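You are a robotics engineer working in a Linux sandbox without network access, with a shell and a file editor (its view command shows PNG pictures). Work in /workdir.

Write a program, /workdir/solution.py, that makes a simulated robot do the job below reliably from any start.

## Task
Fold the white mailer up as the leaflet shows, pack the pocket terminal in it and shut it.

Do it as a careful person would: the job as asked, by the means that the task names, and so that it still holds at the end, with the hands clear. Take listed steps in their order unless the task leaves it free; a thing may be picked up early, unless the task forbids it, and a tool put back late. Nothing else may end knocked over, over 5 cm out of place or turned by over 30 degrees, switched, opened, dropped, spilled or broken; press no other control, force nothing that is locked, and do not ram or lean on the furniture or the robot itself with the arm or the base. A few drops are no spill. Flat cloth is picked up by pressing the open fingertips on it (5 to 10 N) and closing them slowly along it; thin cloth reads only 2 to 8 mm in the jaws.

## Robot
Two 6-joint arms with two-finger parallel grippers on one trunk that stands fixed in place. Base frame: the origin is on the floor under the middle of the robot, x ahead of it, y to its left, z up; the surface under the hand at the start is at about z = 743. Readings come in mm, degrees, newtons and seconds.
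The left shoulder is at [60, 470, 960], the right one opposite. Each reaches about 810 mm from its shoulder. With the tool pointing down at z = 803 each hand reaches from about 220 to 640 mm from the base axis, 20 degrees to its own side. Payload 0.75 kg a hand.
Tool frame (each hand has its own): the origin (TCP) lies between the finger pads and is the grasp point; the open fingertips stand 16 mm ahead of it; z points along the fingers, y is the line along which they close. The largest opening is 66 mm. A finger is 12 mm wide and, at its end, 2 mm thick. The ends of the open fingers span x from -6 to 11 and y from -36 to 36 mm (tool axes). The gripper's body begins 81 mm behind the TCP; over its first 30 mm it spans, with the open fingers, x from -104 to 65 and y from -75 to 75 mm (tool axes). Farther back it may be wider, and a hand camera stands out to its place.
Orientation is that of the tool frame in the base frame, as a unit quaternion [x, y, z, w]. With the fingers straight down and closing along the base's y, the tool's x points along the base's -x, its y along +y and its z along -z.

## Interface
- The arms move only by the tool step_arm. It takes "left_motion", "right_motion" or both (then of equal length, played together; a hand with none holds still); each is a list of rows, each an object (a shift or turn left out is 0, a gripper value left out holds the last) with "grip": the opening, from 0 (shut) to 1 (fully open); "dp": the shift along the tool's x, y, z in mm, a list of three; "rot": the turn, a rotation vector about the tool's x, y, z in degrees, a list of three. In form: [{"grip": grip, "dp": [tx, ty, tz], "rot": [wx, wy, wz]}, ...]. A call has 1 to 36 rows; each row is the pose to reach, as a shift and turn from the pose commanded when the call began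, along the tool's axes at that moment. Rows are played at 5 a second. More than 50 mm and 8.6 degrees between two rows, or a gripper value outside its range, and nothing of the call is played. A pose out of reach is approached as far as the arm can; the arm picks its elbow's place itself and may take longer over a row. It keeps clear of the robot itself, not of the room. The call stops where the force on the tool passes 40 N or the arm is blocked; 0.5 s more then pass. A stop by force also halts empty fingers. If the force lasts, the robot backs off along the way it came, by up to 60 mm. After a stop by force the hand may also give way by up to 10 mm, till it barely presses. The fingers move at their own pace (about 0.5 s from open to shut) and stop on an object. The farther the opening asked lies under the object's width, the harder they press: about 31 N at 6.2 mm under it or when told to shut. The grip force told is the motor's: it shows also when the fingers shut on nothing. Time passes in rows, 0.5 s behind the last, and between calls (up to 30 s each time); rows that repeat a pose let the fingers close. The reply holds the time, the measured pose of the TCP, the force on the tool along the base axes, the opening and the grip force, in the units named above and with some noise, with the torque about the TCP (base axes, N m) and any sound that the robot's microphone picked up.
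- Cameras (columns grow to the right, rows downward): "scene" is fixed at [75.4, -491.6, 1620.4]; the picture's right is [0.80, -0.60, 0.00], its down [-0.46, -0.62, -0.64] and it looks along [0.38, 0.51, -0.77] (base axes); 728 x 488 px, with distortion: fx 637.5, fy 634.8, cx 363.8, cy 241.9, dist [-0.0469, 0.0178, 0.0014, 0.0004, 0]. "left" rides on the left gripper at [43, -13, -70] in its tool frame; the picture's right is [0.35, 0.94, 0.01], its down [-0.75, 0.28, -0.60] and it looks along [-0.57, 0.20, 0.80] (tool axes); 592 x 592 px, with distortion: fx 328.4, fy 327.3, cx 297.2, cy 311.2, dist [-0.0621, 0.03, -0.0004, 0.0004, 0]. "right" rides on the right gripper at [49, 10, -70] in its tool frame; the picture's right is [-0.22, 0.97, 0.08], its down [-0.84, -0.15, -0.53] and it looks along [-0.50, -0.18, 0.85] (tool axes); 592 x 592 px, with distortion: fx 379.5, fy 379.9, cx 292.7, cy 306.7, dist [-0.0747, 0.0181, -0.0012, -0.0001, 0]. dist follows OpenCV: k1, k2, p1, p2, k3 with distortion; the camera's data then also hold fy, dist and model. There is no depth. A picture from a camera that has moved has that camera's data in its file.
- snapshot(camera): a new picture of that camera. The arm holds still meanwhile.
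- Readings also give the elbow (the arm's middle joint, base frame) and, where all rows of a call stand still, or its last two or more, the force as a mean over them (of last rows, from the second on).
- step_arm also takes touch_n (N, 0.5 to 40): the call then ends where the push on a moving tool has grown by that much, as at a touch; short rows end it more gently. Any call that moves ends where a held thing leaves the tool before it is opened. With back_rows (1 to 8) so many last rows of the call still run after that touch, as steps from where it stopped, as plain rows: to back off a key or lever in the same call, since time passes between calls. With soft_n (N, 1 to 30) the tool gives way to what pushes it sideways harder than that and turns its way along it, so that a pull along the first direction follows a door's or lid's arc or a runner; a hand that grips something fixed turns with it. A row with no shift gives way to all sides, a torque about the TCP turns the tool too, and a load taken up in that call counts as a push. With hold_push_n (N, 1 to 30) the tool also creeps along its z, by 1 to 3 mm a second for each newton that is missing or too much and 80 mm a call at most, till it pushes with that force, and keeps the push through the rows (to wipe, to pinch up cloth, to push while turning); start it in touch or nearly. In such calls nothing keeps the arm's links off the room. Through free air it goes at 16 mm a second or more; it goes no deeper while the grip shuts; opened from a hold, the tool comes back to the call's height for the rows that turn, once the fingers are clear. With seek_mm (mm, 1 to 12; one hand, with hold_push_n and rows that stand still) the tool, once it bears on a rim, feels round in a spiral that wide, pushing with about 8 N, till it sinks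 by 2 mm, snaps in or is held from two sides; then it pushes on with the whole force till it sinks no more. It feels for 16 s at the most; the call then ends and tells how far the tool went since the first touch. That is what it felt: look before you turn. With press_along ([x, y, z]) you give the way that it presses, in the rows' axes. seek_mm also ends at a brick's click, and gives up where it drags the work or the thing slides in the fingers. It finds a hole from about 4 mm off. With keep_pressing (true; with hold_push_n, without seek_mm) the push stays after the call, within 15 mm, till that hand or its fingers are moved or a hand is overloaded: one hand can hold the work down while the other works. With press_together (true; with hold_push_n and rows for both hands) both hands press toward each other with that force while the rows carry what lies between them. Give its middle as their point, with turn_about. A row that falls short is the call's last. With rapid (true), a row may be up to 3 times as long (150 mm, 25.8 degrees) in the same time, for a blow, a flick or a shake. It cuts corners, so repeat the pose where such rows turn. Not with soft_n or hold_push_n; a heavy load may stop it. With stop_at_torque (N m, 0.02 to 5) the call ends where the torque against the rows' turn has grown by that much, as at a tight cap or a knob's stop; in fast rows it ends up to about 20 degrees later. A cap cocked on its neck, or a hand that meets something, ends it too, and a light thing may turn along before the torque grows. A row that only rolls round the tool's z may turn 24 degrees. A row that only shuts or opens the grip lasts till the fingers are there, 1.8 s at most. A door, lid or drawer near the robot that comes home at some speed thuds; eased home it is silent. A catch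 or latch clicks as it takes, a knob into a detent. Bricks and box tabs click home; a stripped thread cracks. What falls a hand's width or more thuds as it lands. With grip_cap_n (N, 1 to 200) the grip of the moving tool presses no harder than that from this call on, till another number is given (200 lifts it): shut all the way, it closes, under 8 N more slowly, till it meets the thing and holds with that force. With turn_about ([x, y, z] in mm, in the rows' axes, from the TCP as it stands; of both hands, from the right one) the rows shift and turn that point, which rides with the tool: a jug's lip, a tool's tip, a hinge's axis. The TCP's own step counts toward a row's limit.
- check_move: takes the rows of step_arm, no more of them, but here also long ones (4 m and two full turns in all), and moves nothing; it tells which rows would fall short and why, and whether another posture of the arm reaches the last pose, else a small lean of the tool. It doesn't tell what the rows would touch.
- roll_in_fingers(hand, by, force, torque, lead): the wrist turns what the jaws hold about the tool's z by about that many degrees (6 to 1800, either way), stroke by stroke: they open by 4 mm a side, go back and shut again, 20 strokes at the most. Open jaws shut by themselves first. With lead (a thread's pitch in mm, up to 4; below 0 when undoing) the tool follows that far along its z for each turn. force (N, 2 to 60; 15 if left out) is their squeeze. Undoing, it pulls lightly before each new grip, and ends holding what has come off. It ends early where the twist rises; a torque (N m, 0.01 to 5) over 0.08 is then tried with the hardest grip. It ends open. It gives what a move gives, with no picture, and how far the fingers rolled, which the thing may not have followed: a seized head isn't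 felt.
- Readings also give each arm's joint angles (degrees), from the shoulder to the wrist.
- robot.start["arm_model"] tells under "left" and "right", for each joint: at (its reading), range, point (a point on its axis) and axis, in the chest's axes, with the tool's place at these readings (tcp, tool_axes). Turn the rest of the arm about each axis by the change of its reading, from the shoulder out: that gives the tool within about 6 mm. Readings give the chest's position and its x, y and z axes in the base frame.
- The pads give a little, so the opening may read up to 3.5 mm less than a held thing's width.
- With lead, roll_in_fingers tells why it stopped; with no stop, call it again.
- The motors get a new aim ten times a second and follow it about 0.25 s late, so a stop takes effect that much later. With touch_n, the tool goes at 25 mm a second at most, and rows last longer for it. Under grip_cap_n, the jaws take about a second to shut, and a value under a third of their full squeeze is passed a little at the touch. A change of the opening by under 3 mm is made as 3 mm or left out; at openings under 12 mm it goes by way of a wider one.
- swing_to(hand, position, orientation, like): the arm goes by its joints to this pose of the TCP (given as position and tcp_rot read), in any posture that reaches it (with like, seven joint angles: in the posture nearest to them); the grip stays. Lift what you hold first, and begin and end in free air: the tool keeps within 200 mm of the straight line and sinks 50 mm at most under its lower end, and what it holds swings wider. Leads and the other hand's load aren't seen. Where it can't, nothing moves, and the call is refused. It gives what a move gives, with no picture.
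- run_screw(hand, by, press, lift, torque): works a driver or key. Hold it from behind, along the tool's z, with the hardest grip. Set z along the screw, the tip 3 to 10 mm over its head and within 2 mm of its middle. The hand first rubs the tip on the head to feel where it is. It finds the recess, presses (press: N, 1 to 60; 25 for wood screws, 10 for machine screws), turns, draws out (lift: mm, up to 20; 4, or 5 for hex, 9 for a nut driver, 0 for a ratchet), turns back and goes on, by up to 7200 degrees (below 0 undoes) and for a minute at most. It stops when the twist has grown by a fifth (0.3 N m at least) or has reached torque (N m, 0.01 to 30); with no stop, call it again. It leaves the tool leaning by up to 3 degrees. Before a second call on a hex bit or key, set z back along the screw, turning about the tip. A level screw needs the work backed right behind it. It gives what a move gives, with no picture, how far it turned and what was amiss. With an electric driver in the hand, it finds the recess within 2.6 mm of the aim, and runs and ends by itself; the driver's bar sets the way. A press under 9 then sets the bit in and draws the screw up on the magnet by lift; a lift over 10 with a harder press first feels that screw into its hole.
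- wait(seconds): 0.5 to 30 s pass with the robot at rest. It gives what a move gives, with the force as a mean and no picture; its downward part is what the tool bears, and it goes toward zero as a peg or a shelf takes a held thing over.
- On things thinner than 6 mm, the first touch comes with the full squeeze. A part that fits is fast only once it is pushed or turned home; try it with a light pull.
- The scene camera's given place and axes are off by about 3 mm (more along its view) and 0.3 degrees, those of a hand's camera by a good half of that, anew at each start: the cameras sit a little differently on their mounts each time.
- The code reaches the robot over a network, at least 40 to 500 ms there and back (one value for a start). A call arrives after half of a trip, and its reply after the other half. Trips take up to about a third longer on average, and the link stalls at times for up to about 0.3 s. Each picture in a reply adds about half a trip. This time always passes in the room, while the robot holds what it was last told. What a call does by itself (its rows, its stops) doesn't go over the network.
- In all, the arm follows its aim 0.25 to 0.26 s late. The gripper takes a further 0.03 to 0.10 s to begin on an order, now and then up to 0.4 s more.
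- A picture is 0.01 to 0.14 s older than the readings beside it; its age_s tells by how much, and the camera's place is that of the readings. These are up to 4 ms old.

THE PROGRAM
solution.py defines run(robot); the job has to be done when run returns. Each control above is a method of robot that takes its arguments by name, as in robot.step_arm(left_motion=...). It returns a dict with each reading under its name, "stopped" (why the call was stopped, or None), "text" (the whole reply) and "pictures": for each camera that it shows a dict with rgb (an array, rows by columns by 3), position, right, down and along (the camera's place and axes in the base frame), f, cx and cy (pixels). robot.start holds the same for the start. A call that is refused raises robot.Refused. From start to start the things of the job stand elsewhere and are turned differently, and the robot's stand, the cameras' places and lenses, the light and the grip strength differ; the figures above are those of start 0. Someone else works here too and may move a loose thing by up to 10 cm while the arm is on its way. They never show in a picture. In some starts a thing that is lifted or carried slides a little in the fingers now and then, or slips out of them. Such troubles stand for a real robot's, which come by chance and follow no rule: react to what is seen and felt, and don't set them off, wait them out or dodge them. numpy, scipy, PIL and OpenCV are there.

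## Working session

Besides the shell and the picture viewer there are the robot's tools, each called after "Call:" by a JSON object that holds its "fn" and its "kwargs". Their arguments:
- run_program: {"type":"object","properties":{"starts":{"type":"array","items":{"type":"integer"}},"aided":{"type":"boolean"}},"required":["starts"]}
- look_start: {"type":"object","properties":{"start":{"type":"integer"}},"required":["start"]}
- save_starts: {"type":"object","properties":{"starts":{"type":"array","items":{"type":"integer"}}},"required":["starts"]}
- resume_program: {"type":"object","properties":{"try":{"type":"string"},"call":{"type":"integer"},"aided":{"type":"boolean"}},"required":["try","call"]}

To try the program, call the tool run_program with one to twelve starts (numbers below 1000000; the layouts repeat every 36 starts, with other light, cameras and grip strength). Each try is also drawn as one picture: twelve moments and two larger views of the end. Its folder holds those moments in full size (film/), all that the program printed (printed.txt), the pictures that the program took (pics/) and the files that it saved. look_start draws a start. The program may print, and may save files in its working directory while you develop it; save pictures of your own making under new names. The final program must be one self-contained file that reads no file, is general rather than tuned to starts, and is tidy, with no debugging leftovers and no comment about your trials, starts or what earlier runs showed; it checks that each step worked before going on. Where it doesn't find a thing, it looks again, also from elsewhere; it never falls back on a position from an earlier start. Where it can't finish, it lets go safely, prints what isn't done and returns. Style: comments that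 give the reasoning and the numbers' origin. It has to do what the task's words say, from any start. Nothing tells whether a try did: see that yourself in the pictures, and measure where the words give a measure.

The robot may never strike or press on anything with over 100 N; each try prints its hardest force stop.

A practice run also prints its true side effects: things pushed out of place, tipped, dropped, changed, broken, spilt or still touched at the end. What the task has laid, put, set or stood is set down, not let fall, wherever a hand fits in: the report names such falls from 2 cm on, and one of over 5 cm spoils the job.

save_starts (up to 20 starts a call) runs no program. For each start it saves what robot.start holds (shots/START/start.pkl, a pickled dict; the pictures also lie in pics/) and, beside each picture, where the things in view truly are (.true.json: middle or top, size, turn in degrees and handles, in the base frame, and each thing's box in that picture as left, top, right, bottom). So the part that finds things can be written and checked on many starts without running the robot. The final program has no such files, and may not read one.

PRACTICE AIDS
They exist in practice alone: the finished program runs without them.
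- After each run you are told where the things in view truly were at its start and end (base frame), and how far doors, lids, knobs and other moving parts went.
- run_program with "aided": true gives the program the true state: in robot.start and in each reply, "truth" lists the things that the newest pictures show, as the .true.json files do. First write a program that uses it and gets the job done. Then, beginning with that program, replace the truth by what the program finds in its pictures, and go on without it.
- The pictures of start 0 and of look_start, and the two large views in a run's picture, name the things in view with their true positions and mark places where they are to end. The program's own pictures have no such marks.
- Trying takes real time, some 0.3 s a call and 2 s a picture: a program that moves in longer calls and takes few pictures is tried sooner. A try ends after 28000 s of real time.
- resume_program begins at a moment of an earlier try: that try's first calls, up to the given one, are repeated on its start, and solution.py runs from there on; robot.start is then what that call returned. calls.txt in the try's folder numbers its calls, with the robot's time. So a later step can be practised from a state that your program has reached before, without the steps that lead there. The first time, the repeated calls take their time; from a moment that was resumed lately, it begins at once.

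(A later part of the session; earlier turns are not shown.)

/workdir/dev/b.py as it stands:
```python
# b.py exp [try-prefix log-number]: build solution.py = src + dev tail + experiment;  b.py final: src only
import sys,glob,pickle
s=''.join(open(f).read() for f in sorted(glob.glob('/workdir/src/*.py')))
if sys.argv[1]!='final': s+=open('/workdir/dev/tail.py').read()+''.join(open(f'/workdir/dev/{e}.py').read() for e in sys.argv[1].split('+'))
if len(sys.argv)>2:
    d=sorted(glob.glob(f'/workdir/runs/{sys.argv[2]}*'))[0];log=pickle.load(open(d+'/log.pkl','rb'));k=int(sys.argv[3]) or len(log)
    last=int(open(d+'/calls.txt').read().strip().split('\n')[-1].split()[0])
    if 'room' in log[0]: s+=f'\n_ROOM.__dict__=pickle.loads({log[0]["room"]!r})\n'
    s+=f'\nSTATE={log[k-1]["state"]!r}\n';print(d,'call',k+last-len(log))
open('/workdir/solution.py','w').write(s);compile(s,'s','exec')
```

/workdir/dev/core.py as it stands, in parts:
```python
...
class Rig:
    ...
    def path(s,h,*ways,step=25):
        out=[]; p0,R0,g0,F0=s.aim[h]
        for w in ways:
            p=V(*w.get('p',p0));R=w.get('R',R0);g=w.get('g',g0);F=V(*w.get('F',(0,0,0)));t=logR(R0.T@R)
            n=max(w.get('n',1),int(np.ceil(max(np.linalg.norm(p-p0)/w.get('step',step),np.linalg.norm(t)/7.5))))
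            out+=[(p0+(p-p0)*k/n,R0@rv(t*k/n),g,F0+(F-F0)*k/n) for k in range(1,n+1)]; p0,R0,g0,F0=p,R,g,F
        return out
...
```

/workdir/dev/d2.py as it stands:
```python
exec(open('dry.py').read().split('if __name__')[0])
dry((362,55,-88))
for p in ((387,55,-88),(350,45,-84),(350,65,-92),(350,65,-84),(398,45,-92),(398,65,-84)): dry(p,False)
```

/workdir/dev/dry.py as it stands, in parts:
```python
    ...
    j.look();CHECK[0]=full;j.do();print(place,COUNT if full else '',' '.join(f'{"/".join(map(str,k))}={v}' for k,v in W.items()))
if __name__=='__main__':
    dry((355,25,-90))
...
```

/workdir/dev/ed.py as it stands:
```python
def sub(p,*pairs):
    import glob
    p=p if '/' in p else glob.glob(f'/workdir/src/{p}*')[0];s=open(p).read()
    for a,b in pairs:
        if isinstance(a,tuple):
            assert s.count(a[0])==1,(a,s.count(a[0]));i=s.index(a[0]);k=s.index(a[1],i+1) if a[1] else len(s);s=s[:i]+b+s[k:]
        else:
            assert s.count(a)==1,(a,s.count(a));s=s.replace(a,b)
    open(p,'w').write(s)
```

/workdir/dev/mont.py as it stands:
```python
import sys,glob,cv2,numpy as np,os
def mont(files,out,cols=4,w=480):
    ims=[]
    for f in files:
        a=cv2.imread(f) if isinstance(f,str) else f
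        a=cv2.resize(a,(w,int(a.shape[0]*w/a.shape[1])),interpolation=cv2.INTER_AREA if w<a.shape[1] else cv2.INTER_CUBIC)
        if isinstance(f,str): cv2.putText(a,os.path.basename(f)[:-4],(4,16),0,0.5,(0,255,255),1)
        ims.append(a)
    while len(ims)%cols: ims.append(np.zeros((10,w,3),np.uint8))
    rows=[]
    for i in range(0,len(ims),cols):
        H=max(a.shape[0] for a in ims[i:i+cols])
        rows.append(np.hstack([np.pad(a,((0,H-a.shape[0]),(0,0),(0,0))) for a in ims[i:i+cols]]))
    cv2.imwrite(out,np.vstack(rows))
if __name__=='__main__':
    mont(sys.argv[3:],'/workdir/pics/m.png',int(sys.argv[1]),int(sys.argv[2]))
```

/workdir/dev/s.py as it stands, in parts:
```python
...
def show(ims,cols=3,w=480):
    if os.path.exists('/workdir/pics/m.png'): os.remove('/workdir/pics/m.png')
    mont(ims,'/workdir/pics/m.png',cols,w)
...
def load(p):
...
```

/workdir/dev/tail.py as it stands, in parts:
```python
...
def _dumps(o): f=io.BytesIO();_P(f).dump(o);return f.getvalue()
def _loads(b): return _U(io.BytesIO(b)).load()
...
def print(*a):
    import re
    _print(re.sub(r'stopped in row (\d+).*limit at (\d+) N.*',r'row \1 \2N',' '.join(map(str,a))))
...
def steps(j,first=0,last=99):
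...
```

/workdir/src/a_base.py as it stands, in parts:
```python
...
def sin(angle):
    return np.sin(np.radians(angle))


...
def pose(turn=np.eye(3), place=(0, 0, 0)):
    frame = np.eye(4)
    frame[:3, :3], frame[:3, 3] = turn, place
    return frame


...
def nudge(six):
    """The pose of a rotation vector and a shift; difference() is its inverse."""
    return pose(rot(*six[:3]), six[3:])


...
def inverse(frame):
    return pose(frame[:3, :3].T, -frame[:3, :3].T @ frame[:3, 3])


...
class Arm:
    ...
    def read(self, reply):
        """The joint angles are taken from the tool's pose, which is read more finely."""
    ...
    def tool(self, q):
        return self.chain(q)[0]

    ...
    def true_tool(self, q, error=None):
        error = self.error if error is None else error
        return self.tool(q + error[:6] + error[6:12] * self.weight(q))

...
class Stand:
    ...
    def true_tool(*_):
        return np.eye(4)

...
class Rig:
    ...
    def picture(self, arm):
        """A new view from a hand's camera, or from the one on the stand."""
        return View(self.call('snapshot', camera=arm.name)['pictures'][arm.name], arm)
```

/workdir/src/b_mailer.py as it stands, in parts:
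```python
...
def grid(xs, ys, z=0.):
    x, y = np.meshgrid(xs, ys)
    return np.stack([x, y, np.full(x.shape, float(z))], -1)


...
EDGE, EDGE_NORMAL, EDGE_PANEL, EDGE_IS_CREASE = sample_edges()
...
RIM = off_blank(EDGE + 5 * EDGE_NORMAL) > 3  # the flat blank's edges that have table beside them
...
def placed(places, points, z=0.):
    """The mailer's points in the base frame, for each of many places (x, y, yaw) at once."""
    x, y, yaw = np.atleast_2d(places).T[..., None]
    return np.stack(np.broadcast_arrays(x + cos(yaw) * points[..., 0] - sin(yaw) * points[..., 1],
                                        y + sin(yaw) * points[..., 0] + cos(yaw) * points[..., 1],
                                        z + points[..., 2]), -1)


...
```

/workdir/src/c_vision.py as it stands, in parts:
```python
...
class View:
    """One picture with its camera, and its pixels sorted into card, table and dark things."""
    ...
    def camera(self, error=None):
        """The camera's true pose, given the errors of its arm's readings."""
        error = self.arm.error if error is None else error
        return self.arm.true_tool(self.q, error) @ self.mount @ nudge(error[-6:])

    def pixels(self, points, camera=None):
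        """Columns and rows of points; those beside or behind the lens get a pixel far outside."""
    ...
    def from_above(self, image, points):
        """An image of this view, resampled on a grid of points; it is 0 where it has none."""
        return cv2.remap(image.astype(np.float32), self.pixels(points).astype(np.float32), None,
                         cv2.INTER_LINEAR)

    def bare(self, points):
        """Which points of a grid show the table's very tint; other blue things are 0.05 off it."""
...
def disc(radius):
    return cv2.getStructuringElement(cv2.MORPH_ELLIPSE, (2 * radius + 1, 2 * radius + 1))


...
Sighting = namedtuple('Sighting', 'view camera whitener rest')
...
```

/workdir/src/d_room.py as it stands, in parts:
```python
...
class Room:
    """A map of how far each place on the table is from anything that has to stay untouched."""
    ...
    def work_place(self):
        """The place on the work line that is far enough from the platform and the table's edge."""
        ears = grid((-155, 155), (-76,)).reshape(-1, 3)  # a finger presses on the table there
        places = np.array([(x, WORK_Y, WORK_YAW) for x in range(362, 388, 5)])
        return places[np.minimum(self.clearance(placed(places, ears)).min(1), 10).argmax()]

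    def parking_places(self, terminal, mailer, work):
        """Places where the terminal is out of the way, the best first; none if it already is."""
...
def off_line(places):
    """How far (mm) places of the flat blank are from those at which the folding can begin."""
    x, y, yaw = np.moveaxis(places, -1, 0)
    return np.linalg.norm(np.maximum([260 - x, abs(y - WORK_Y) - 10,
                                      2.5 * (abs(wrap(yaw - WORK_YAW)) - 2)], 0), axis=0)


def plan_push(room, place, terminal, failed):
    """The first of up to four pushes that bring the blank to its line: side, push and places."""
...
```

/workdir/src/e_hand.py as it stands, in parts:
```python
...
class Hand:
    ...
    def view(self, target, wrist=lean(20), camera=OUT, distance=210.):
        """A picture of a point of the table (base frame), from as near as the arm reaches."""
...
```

View /workdir/pics/m.png

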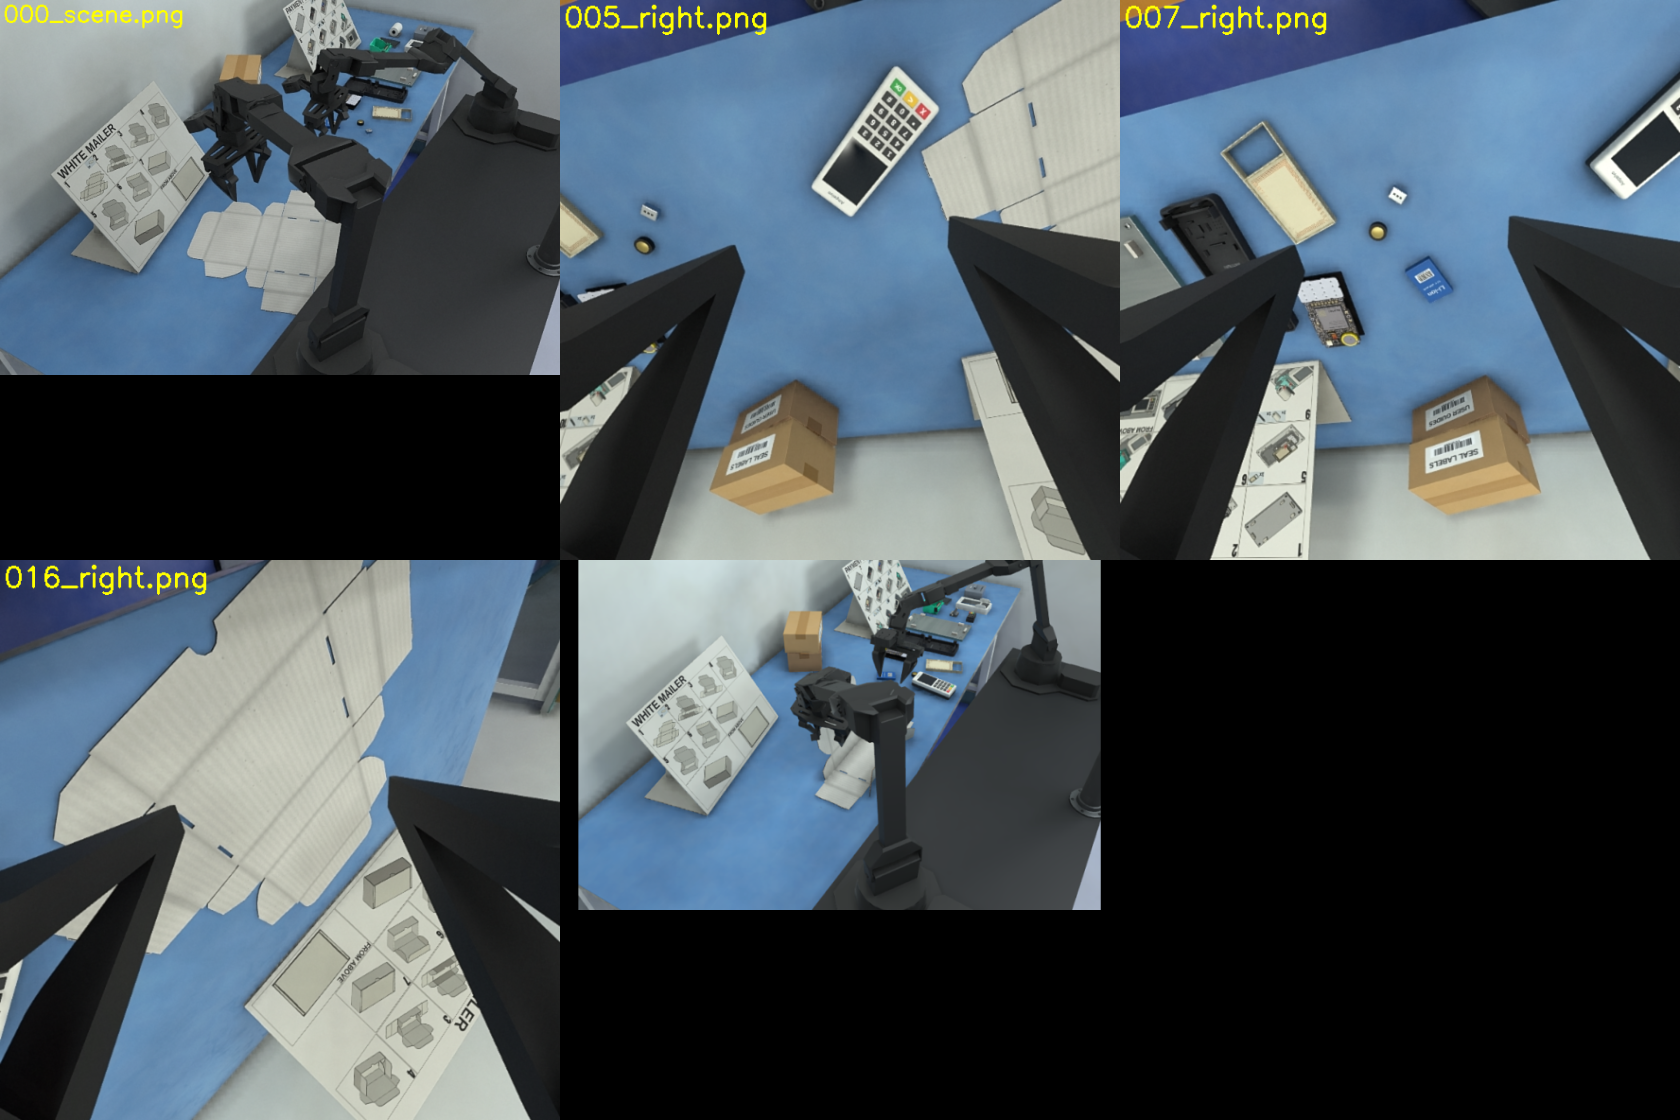

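```bash
cd /workdir/dev && cat > sv.py <<'E'
# cache survey views (jpeg + arm state) per layout
exec(open('s.py').read())
R={}
for d in sorted(glob.glob('/workdir/runs/0[789]*')):
    n=int(d.split('start')[1])
    if int(os.path.basename(d)[:3])<71 or not os.path.exists(d+'/log.pkl'): continue
    try: log=pickle.load(open(d+'/log.pkl','rb'))
    except Exception: continue
    S=[i for i,l in enumerate(log) if l['r']['pictures'] and 'survey' in l['where'] and 'search_terminal' not in l['where']]
    if not S: continue
    j=_loads(log[S[-1]+1]['state'])
    if j.terminal is None: continue
    j.room=None;V=[]
    for i in S:
        (c,p),=log[i]['r']['pictures'].items();k=_loads(log[i]['state'])
        V.append((c,p,None if c=='scene' else k.rig.arms[1 if c=='right' else -1].q))
    R[n]=(_dumps(j),V);del log
pickle.dump(R,open('surveys.pkl','wb'));print(sorted(R))
E
python sv.py; cat > u.py <<'E'
# room maps of the cached surveys
exec(open('s.py').read())
R=pickle.load(open('surveys.pkl','rb'))
def get(n):
    j=_loads(R[n][0]);views=[]
    for c,p,q in R[n][1]:
        a={'left':j.rig.arms[-1],'right':j.rig.arms[1],'scene':j.rig.stand}[c];a.q=q
        views.append(View({**p,'rgb':cv2.imdecode(p['rgb'],1)},a))
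    return j,views
def draw(n,crop=(slice(0,190),slice(10,150))):
    j,views=get(n);room=Room(views,j.mailer,j.terminal)
    P=grid(np.arange(99,899,2.),np.arange(-701,699,2.),j.mailer.table);im=np.zeros((*P.shape[:2],3))
    for v in(views[0],views[4],views[3],views[1],views[2]):
        a=v.from_above(v.rgb,P);ok=(a.min(-1)>0)&((v.from_above(v.dark,P)<.5)|(im.max(-1)==0));im[ok]=a[ok]
    im=np.uint8(np.clip(im*200,0,255))[...,::-1].copy()
    f=cv2.resize(np.uint8(room.to_any<0),None,fx=2,fy=2,interpolation=0);cv2.drawContours(im,cv2.findContours(f,cv2.RETR_LIST,1)[0],-1,(0,0,255),1)
    try: pl=room.parking_places(j.terminal,j.mailer,room.work_place())
    except Setback as e: pl=[];print(n,e)
    if pl: cv2.polylines(im,[np.int32((placed(pl[0],np.array([(-70,-29,0),(70,-29,0),(70,29,0),(-70,29,0)]))[0,:,:2]-(99,-701))/2)],True,(0,255,0),1)
    im=np.ascontiguousarray(im[2*crop[0].start:2*crop[0].stop,2*crop[1].start:2*crop[1].stop].transpose(1,0,2)[::-1,::-1]);cv2.putText(im,str(n),(4,20),0,.7,(0,255,255),2);return im
if __name__=='__main__':
    show([draw(int(n),(slice(20,150),slice(20,130))) for n in sys.argv[1:] or sorted(R)[:30]],6,260)
E
python u.py
```

```text
[7, 8, 9, 10, 12, 14, 15, 16, 17, 18, 19, 20, 21, 22, 23, 24, 25, 26, 27, 28, 29, 30, 31, 32, 33, 34, 35, 68, 106, 137, 150, 181, 216, 219, 220, 221, 226, 228]
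```

View /workdir/pics/m.png

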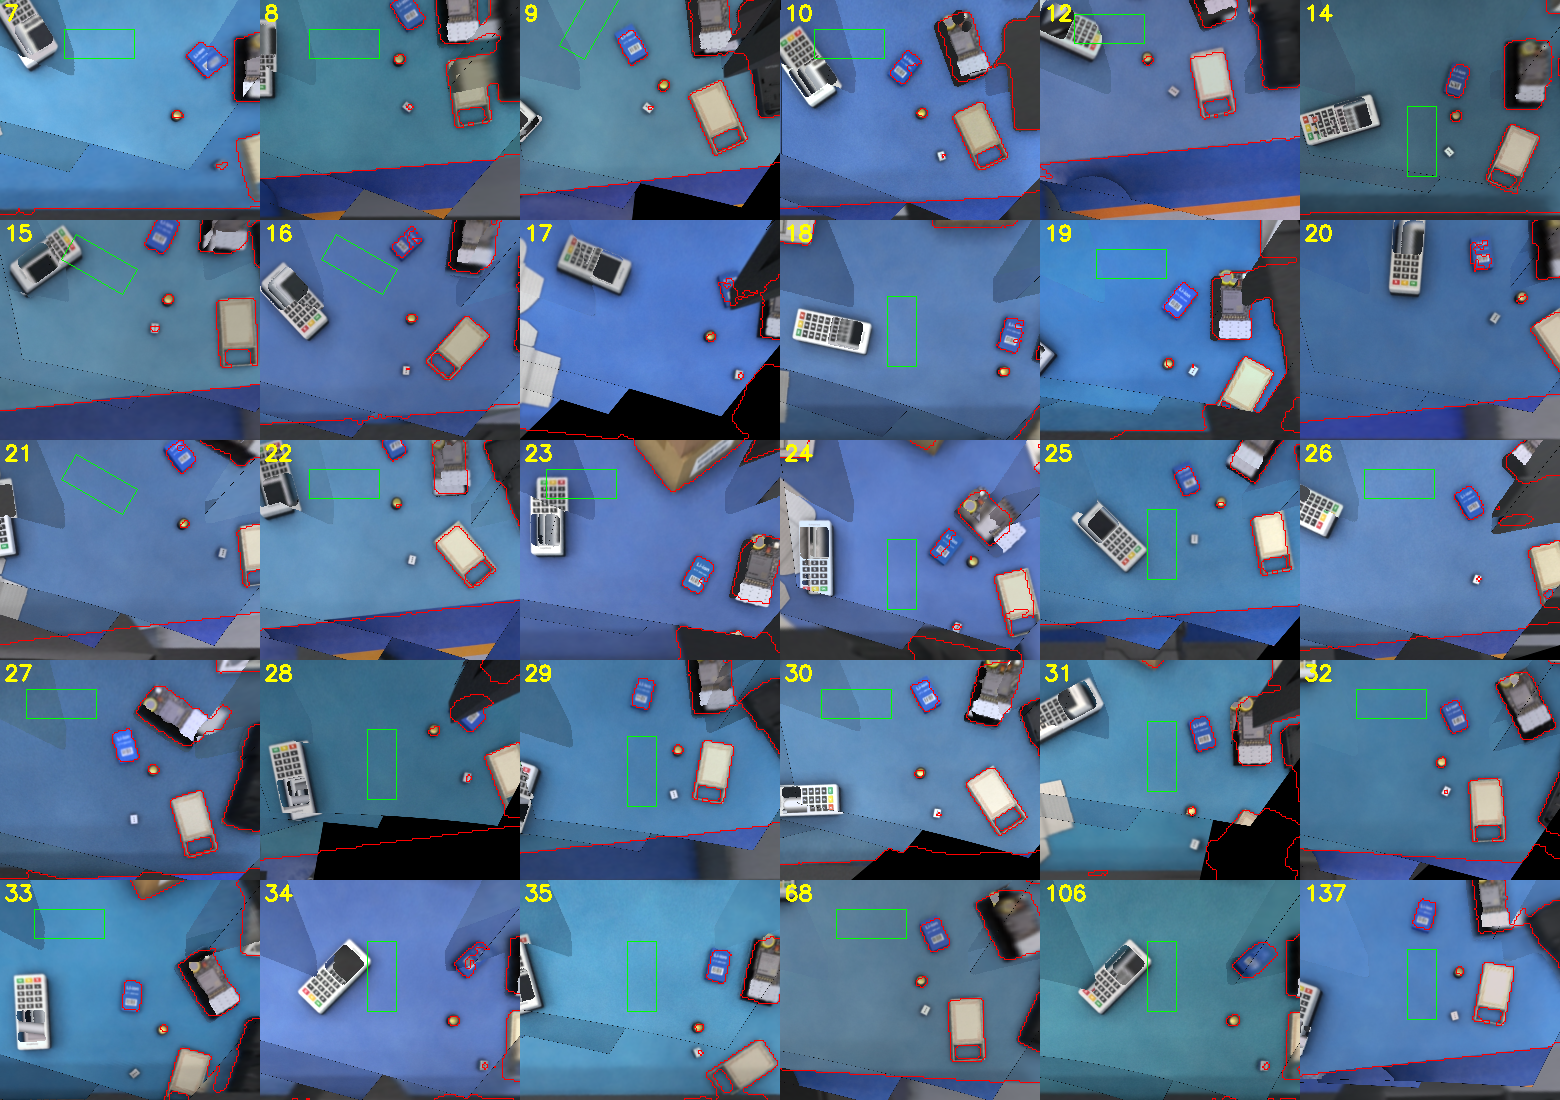

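```bash
cd /workdir/dev && cat > y.py <<'E'
exec(open('u.py').read().split("if __name__")[0])
ims=[]
# connector places read off the montage: x=620-2*row, y=-100-2*col
for n,(c,r) in {12:(133,91),14:(149,152),20:(195,98),21:(222,112),22:(151,120),25:(154,99),27:(134,159),68:(145,130)}.items():
    j,views=get(n);x,y=620-2*r,-100-2*c;P=grid(np.arange(x-60,x+61,4),np.arange(y-60,y+61,4),j.mailer.table)
    for v in views:
        a=np.uint8(np.clip(v.from_above(v.rgb,P)*200,0,255))[...,::-1].copy();a[v.bare(P)]=(0,120,0);ims.append(cv2.resize(a,None,fx=4,fy=4,interpolation=0))
show(ims,12,124)
E
python y.py
```

```text
(no output)
```

View /workdir/pics/m.png

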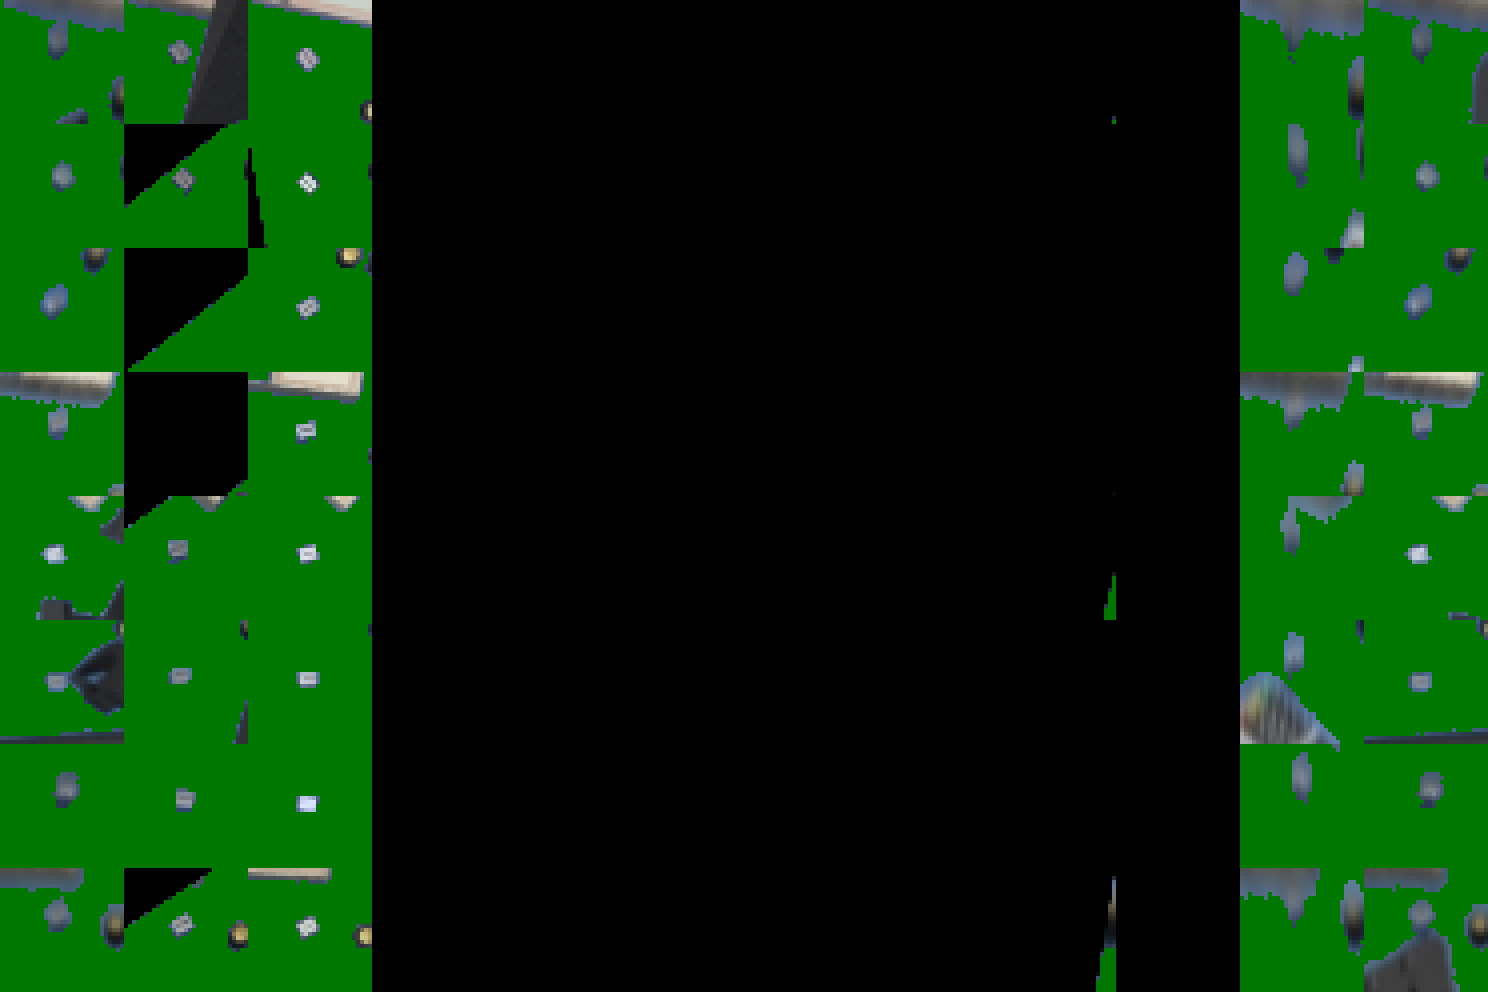

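```bash
cd /workdir/dev && python - <<'E'
from ed import sub
sub('c',("""        table = self.from_above(cv2.erode(self.table.astype(np.uint8), disc(1)), points) > .99
""","""        table = self.from_above(cv2.erode(self.table.astype(np.uint8), disc(2)), points) > .99
        sight = self.camera()[:3, 3] - points  # a grazing one misplaces small things by their size
        table &= sight[..., 2] > sin(27) * np.linalg.norm(sight, axis=-1)
"""))
E
python u.py
```

```text
(no output)
```

View /workdir/pics/m.png

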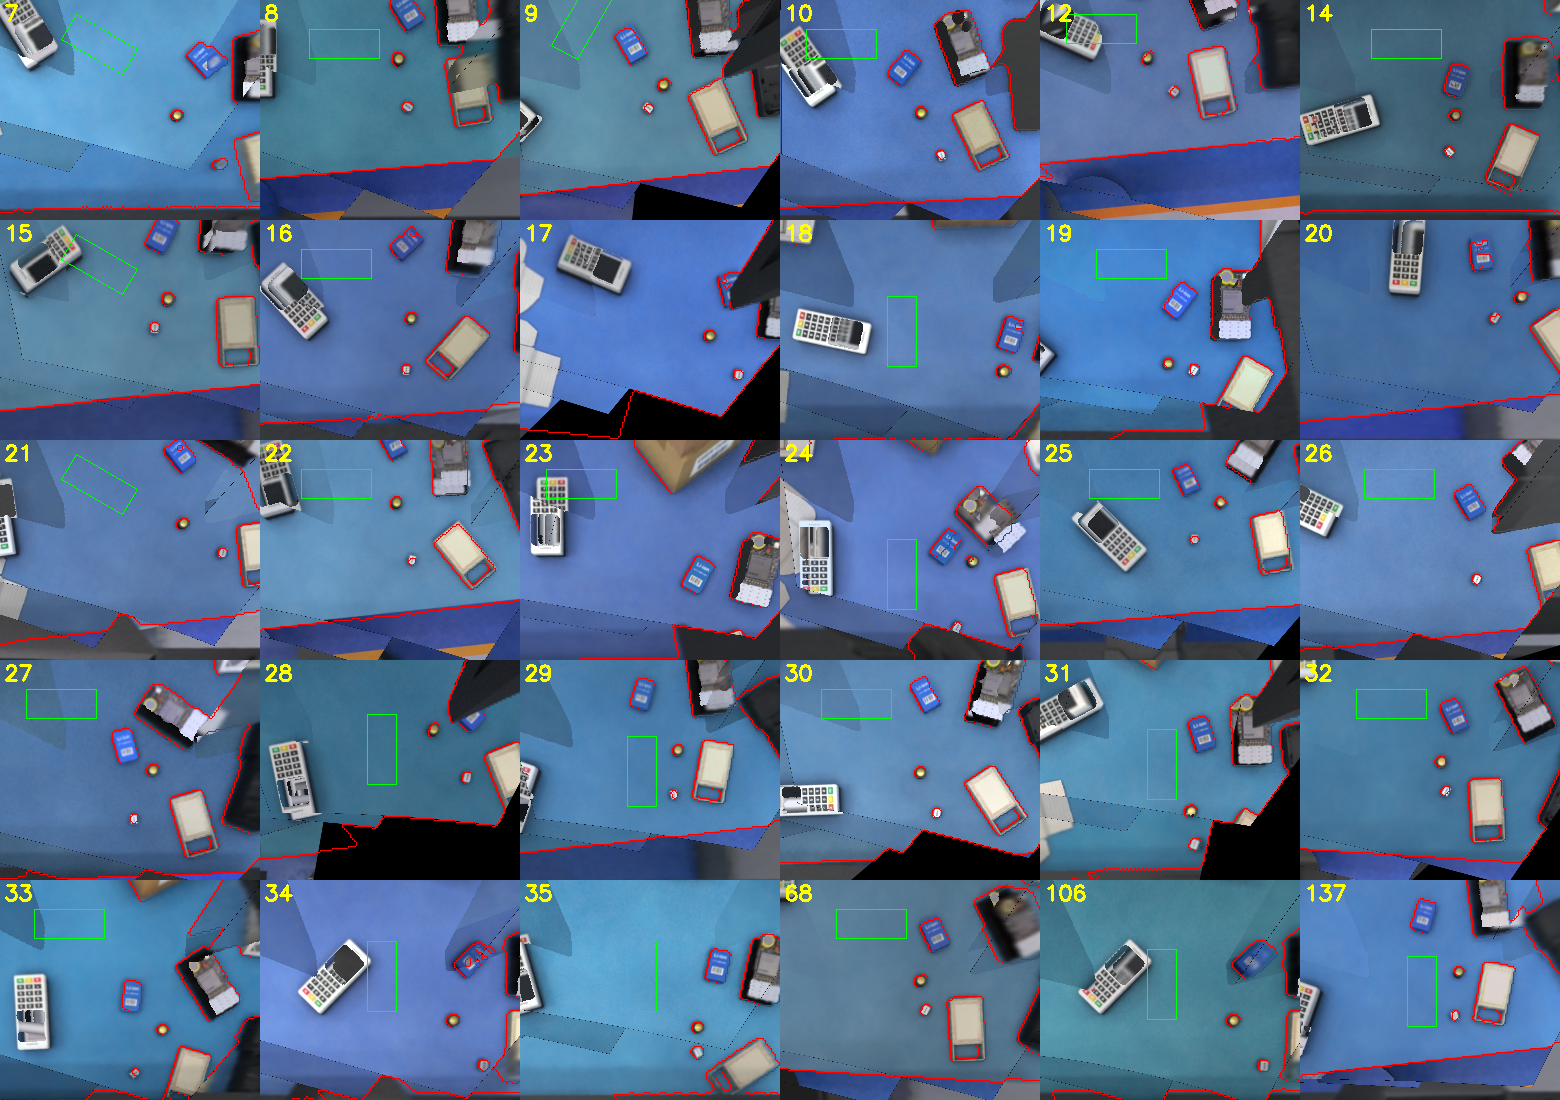

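```bash
cd /workdir/dev && cat > y.py <<'E'
exec(open('u.py').read().split("if __name__")[0])
def f(n):
    j,views=get(n);room=Room(views,j.mailer,j.terminal);w=room.work_place();pl=room.parking_places(j.terminal,j.mailer,w);t=pl[0] if pl else j.terminal
    p=j.mailer.place;k=0
    try:
        while off_line(p)>12 and k<9: p=plan_push(room,p,t,[])[2][-1];k+=1
    except Setback as e: k=-1
    im=np.zeros((*room.to_any.shape,3),np.uint8)+255;im[room.to_any<0]=(160,160,160);im[room.to_tall<0]=(60,60,60)
    for pp,c in((j.mailer.place,(255,160,0)),(p,(0,160,0))):
        for q in placed(pp,EDGE[RIM])[0]: cv2.circle(im,tuple(np.int32((q[:2]-room.CELLS[0,0,:2])/4)),0,c,-1)
    cv2.circle(im,tuple(np.int32((t[:2]-room.CELLS[0,0,:2])/4)),4,(0,0,255),-1)
    im=np.ascontiguousarray(im[20:-20,:170].transpose(1,0,2)[::-1,::-1]);cv2.putText(im,f'{n} x{w[0]:.0f} p{k}',(4,16),0,.55,(0,255,255),2);return im
import multiprocessing as mp
cv2.setNumThreads(0)
with mp.Pool(2) as p: ims=p.map(f,[n for n in sorted(R) if n not in(68,106,226)])
show(ims,5,310)
E
python y.py
```

```text
(no output)
```

View /workdir/pics/m.png

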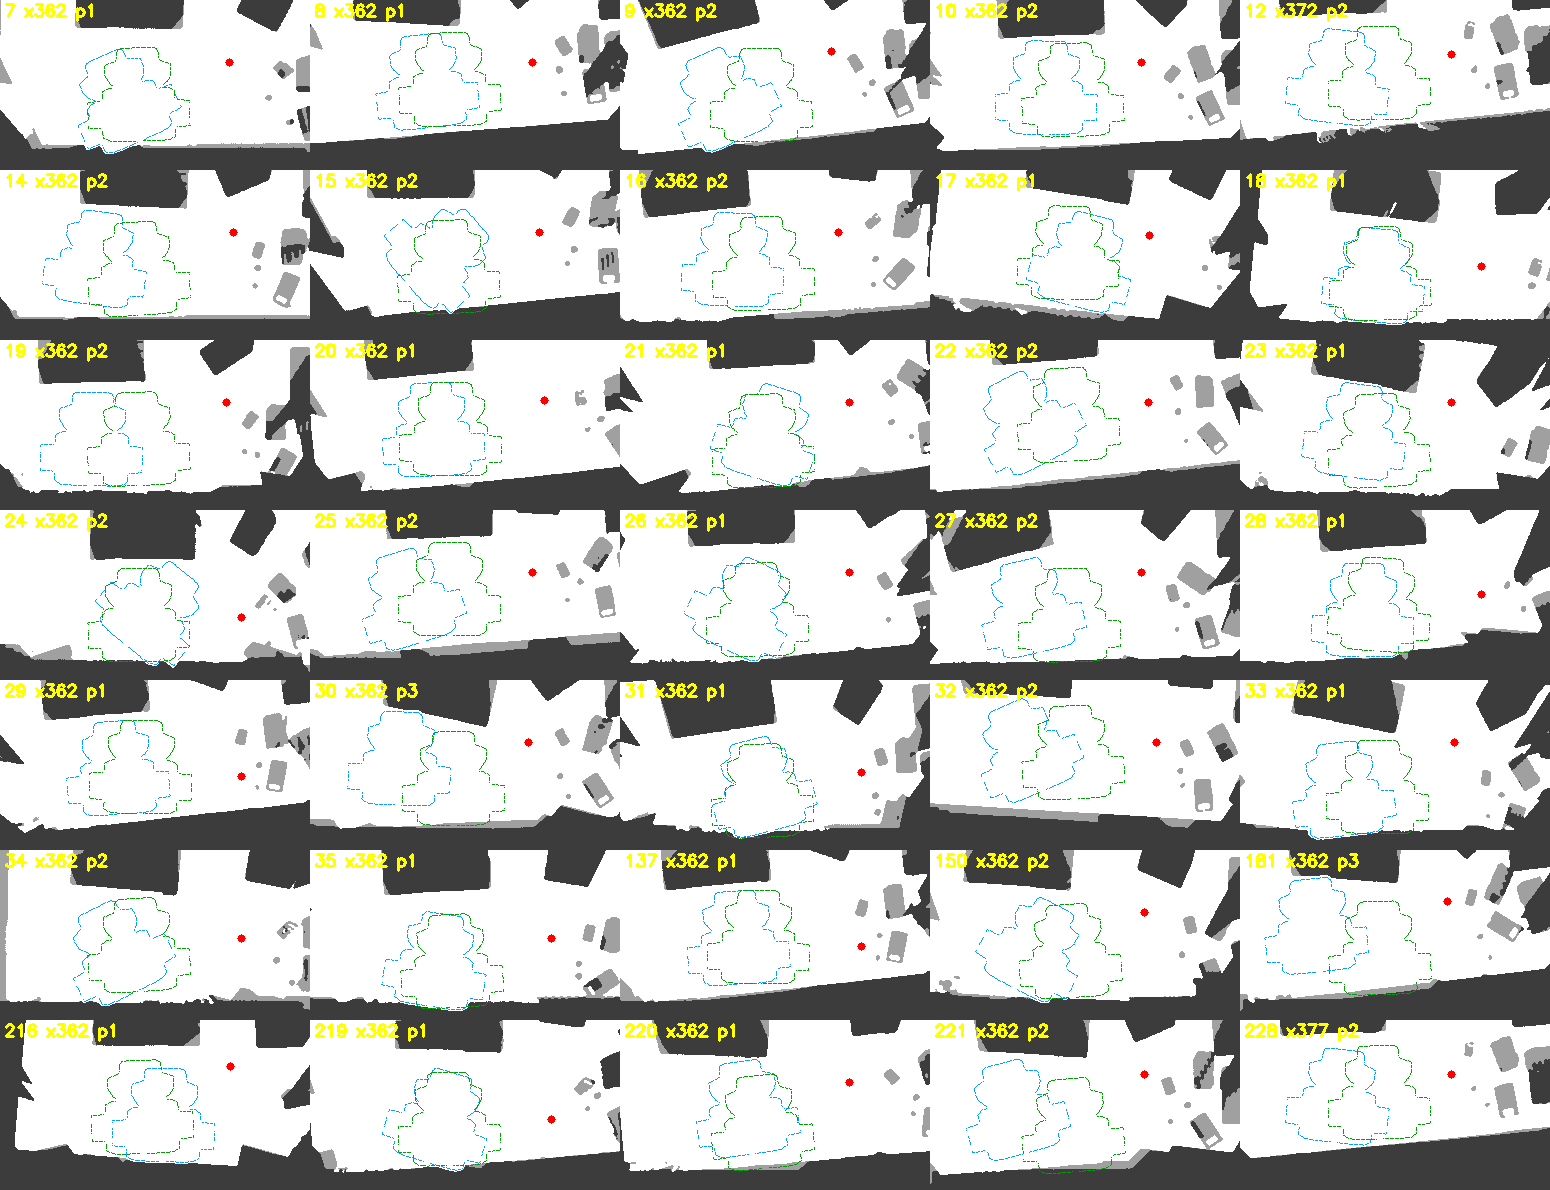

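```bash
cd /workdir/dev && python - <<'E'
from ed import sub
sub('c',(("class View:\n","        # White things are always"),'''class Viewpoint:
    """Where a camera was for one picture, by the readings of its arm."""

    def __init__(self, picture, arm):
        self.arm, self.q = arm, arm.q
        axes = np.array([picture['right'], picture['down'], picture['along']], float).T
        self.mount = inverse(arm.tool(arm.q)) @ pose(Rotation.from_matrix(axes).as_matrix(),
                                                     picture['position'])

    def __call__(self, error=None):
        """The camera's true pose, given the errors of those readings."""
        error = self.arm.error if error is None else error
        return self.arm.true_tool(self.q, error) @ self.mount @ nudge(error[-6:])


class View:
    """One picture with its camera, and its pixels sorted into card, table and dark things."""

    def __init__(self, picture, arm):
        self.lens, self.camera = picture, Viewpoint(picture, arm)
'''),
("        self.evidence = self.card.astype(np.float32) - self.table\n",""),
("3.5 if self.q is None else 6","3.5 if self.camera.q is None else 6"),
(("    def camera(self, error=None):","    def pixels("),""),
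("view.from_above(view.evidence, points)","view.from_above(np.float32(view.card) - view.table, points)"),
("'view camera whitener rest'","'viewpoint camera whitener rest'"),
("return Sighting(view, camera,","return Sighting(view.camera, camera,"),
("s.view.camera() @","s.viewpoint() @"),
("s.view.camera(parts[s.view.arm])","s.viewpoint(parts[s.viewpoint.arm])"))
E
cat > x.py <<'E'
QUIET=True
def main(j): steps(j);print("END")
E
python b.py x; python d2.py 2>&1 | cut -c1-700; cp -r ../src ../bak/src090
```

```text
(362, 55, -88) {'swing_to': 87, 'step_arm': 163, 'wait': 6} where/-1/cam/table=9 where/cam/d405=19 where/-1/rail/plat=13 FAIL/check_grip/L=i
(387, 55, -88)  FAIL/check_grip/L=i
(350, 45, -84)  FAIL/fold_front_ear/LFE=l FAIL/check_grip/L=i
(350, 65, -92)  FAIL/check_grip/L=i
(350, 65, -84)  FAIL/fold_front_ear/LFE=l FAIL/check_grip/L=i
(398, 45, -92)  FAIL/crease_back_wall/BW=l FAIL/check_grip/L=i FAIL/back_up/L=l
(398, 65, -84)  FAIL/check_grip/L=i
```

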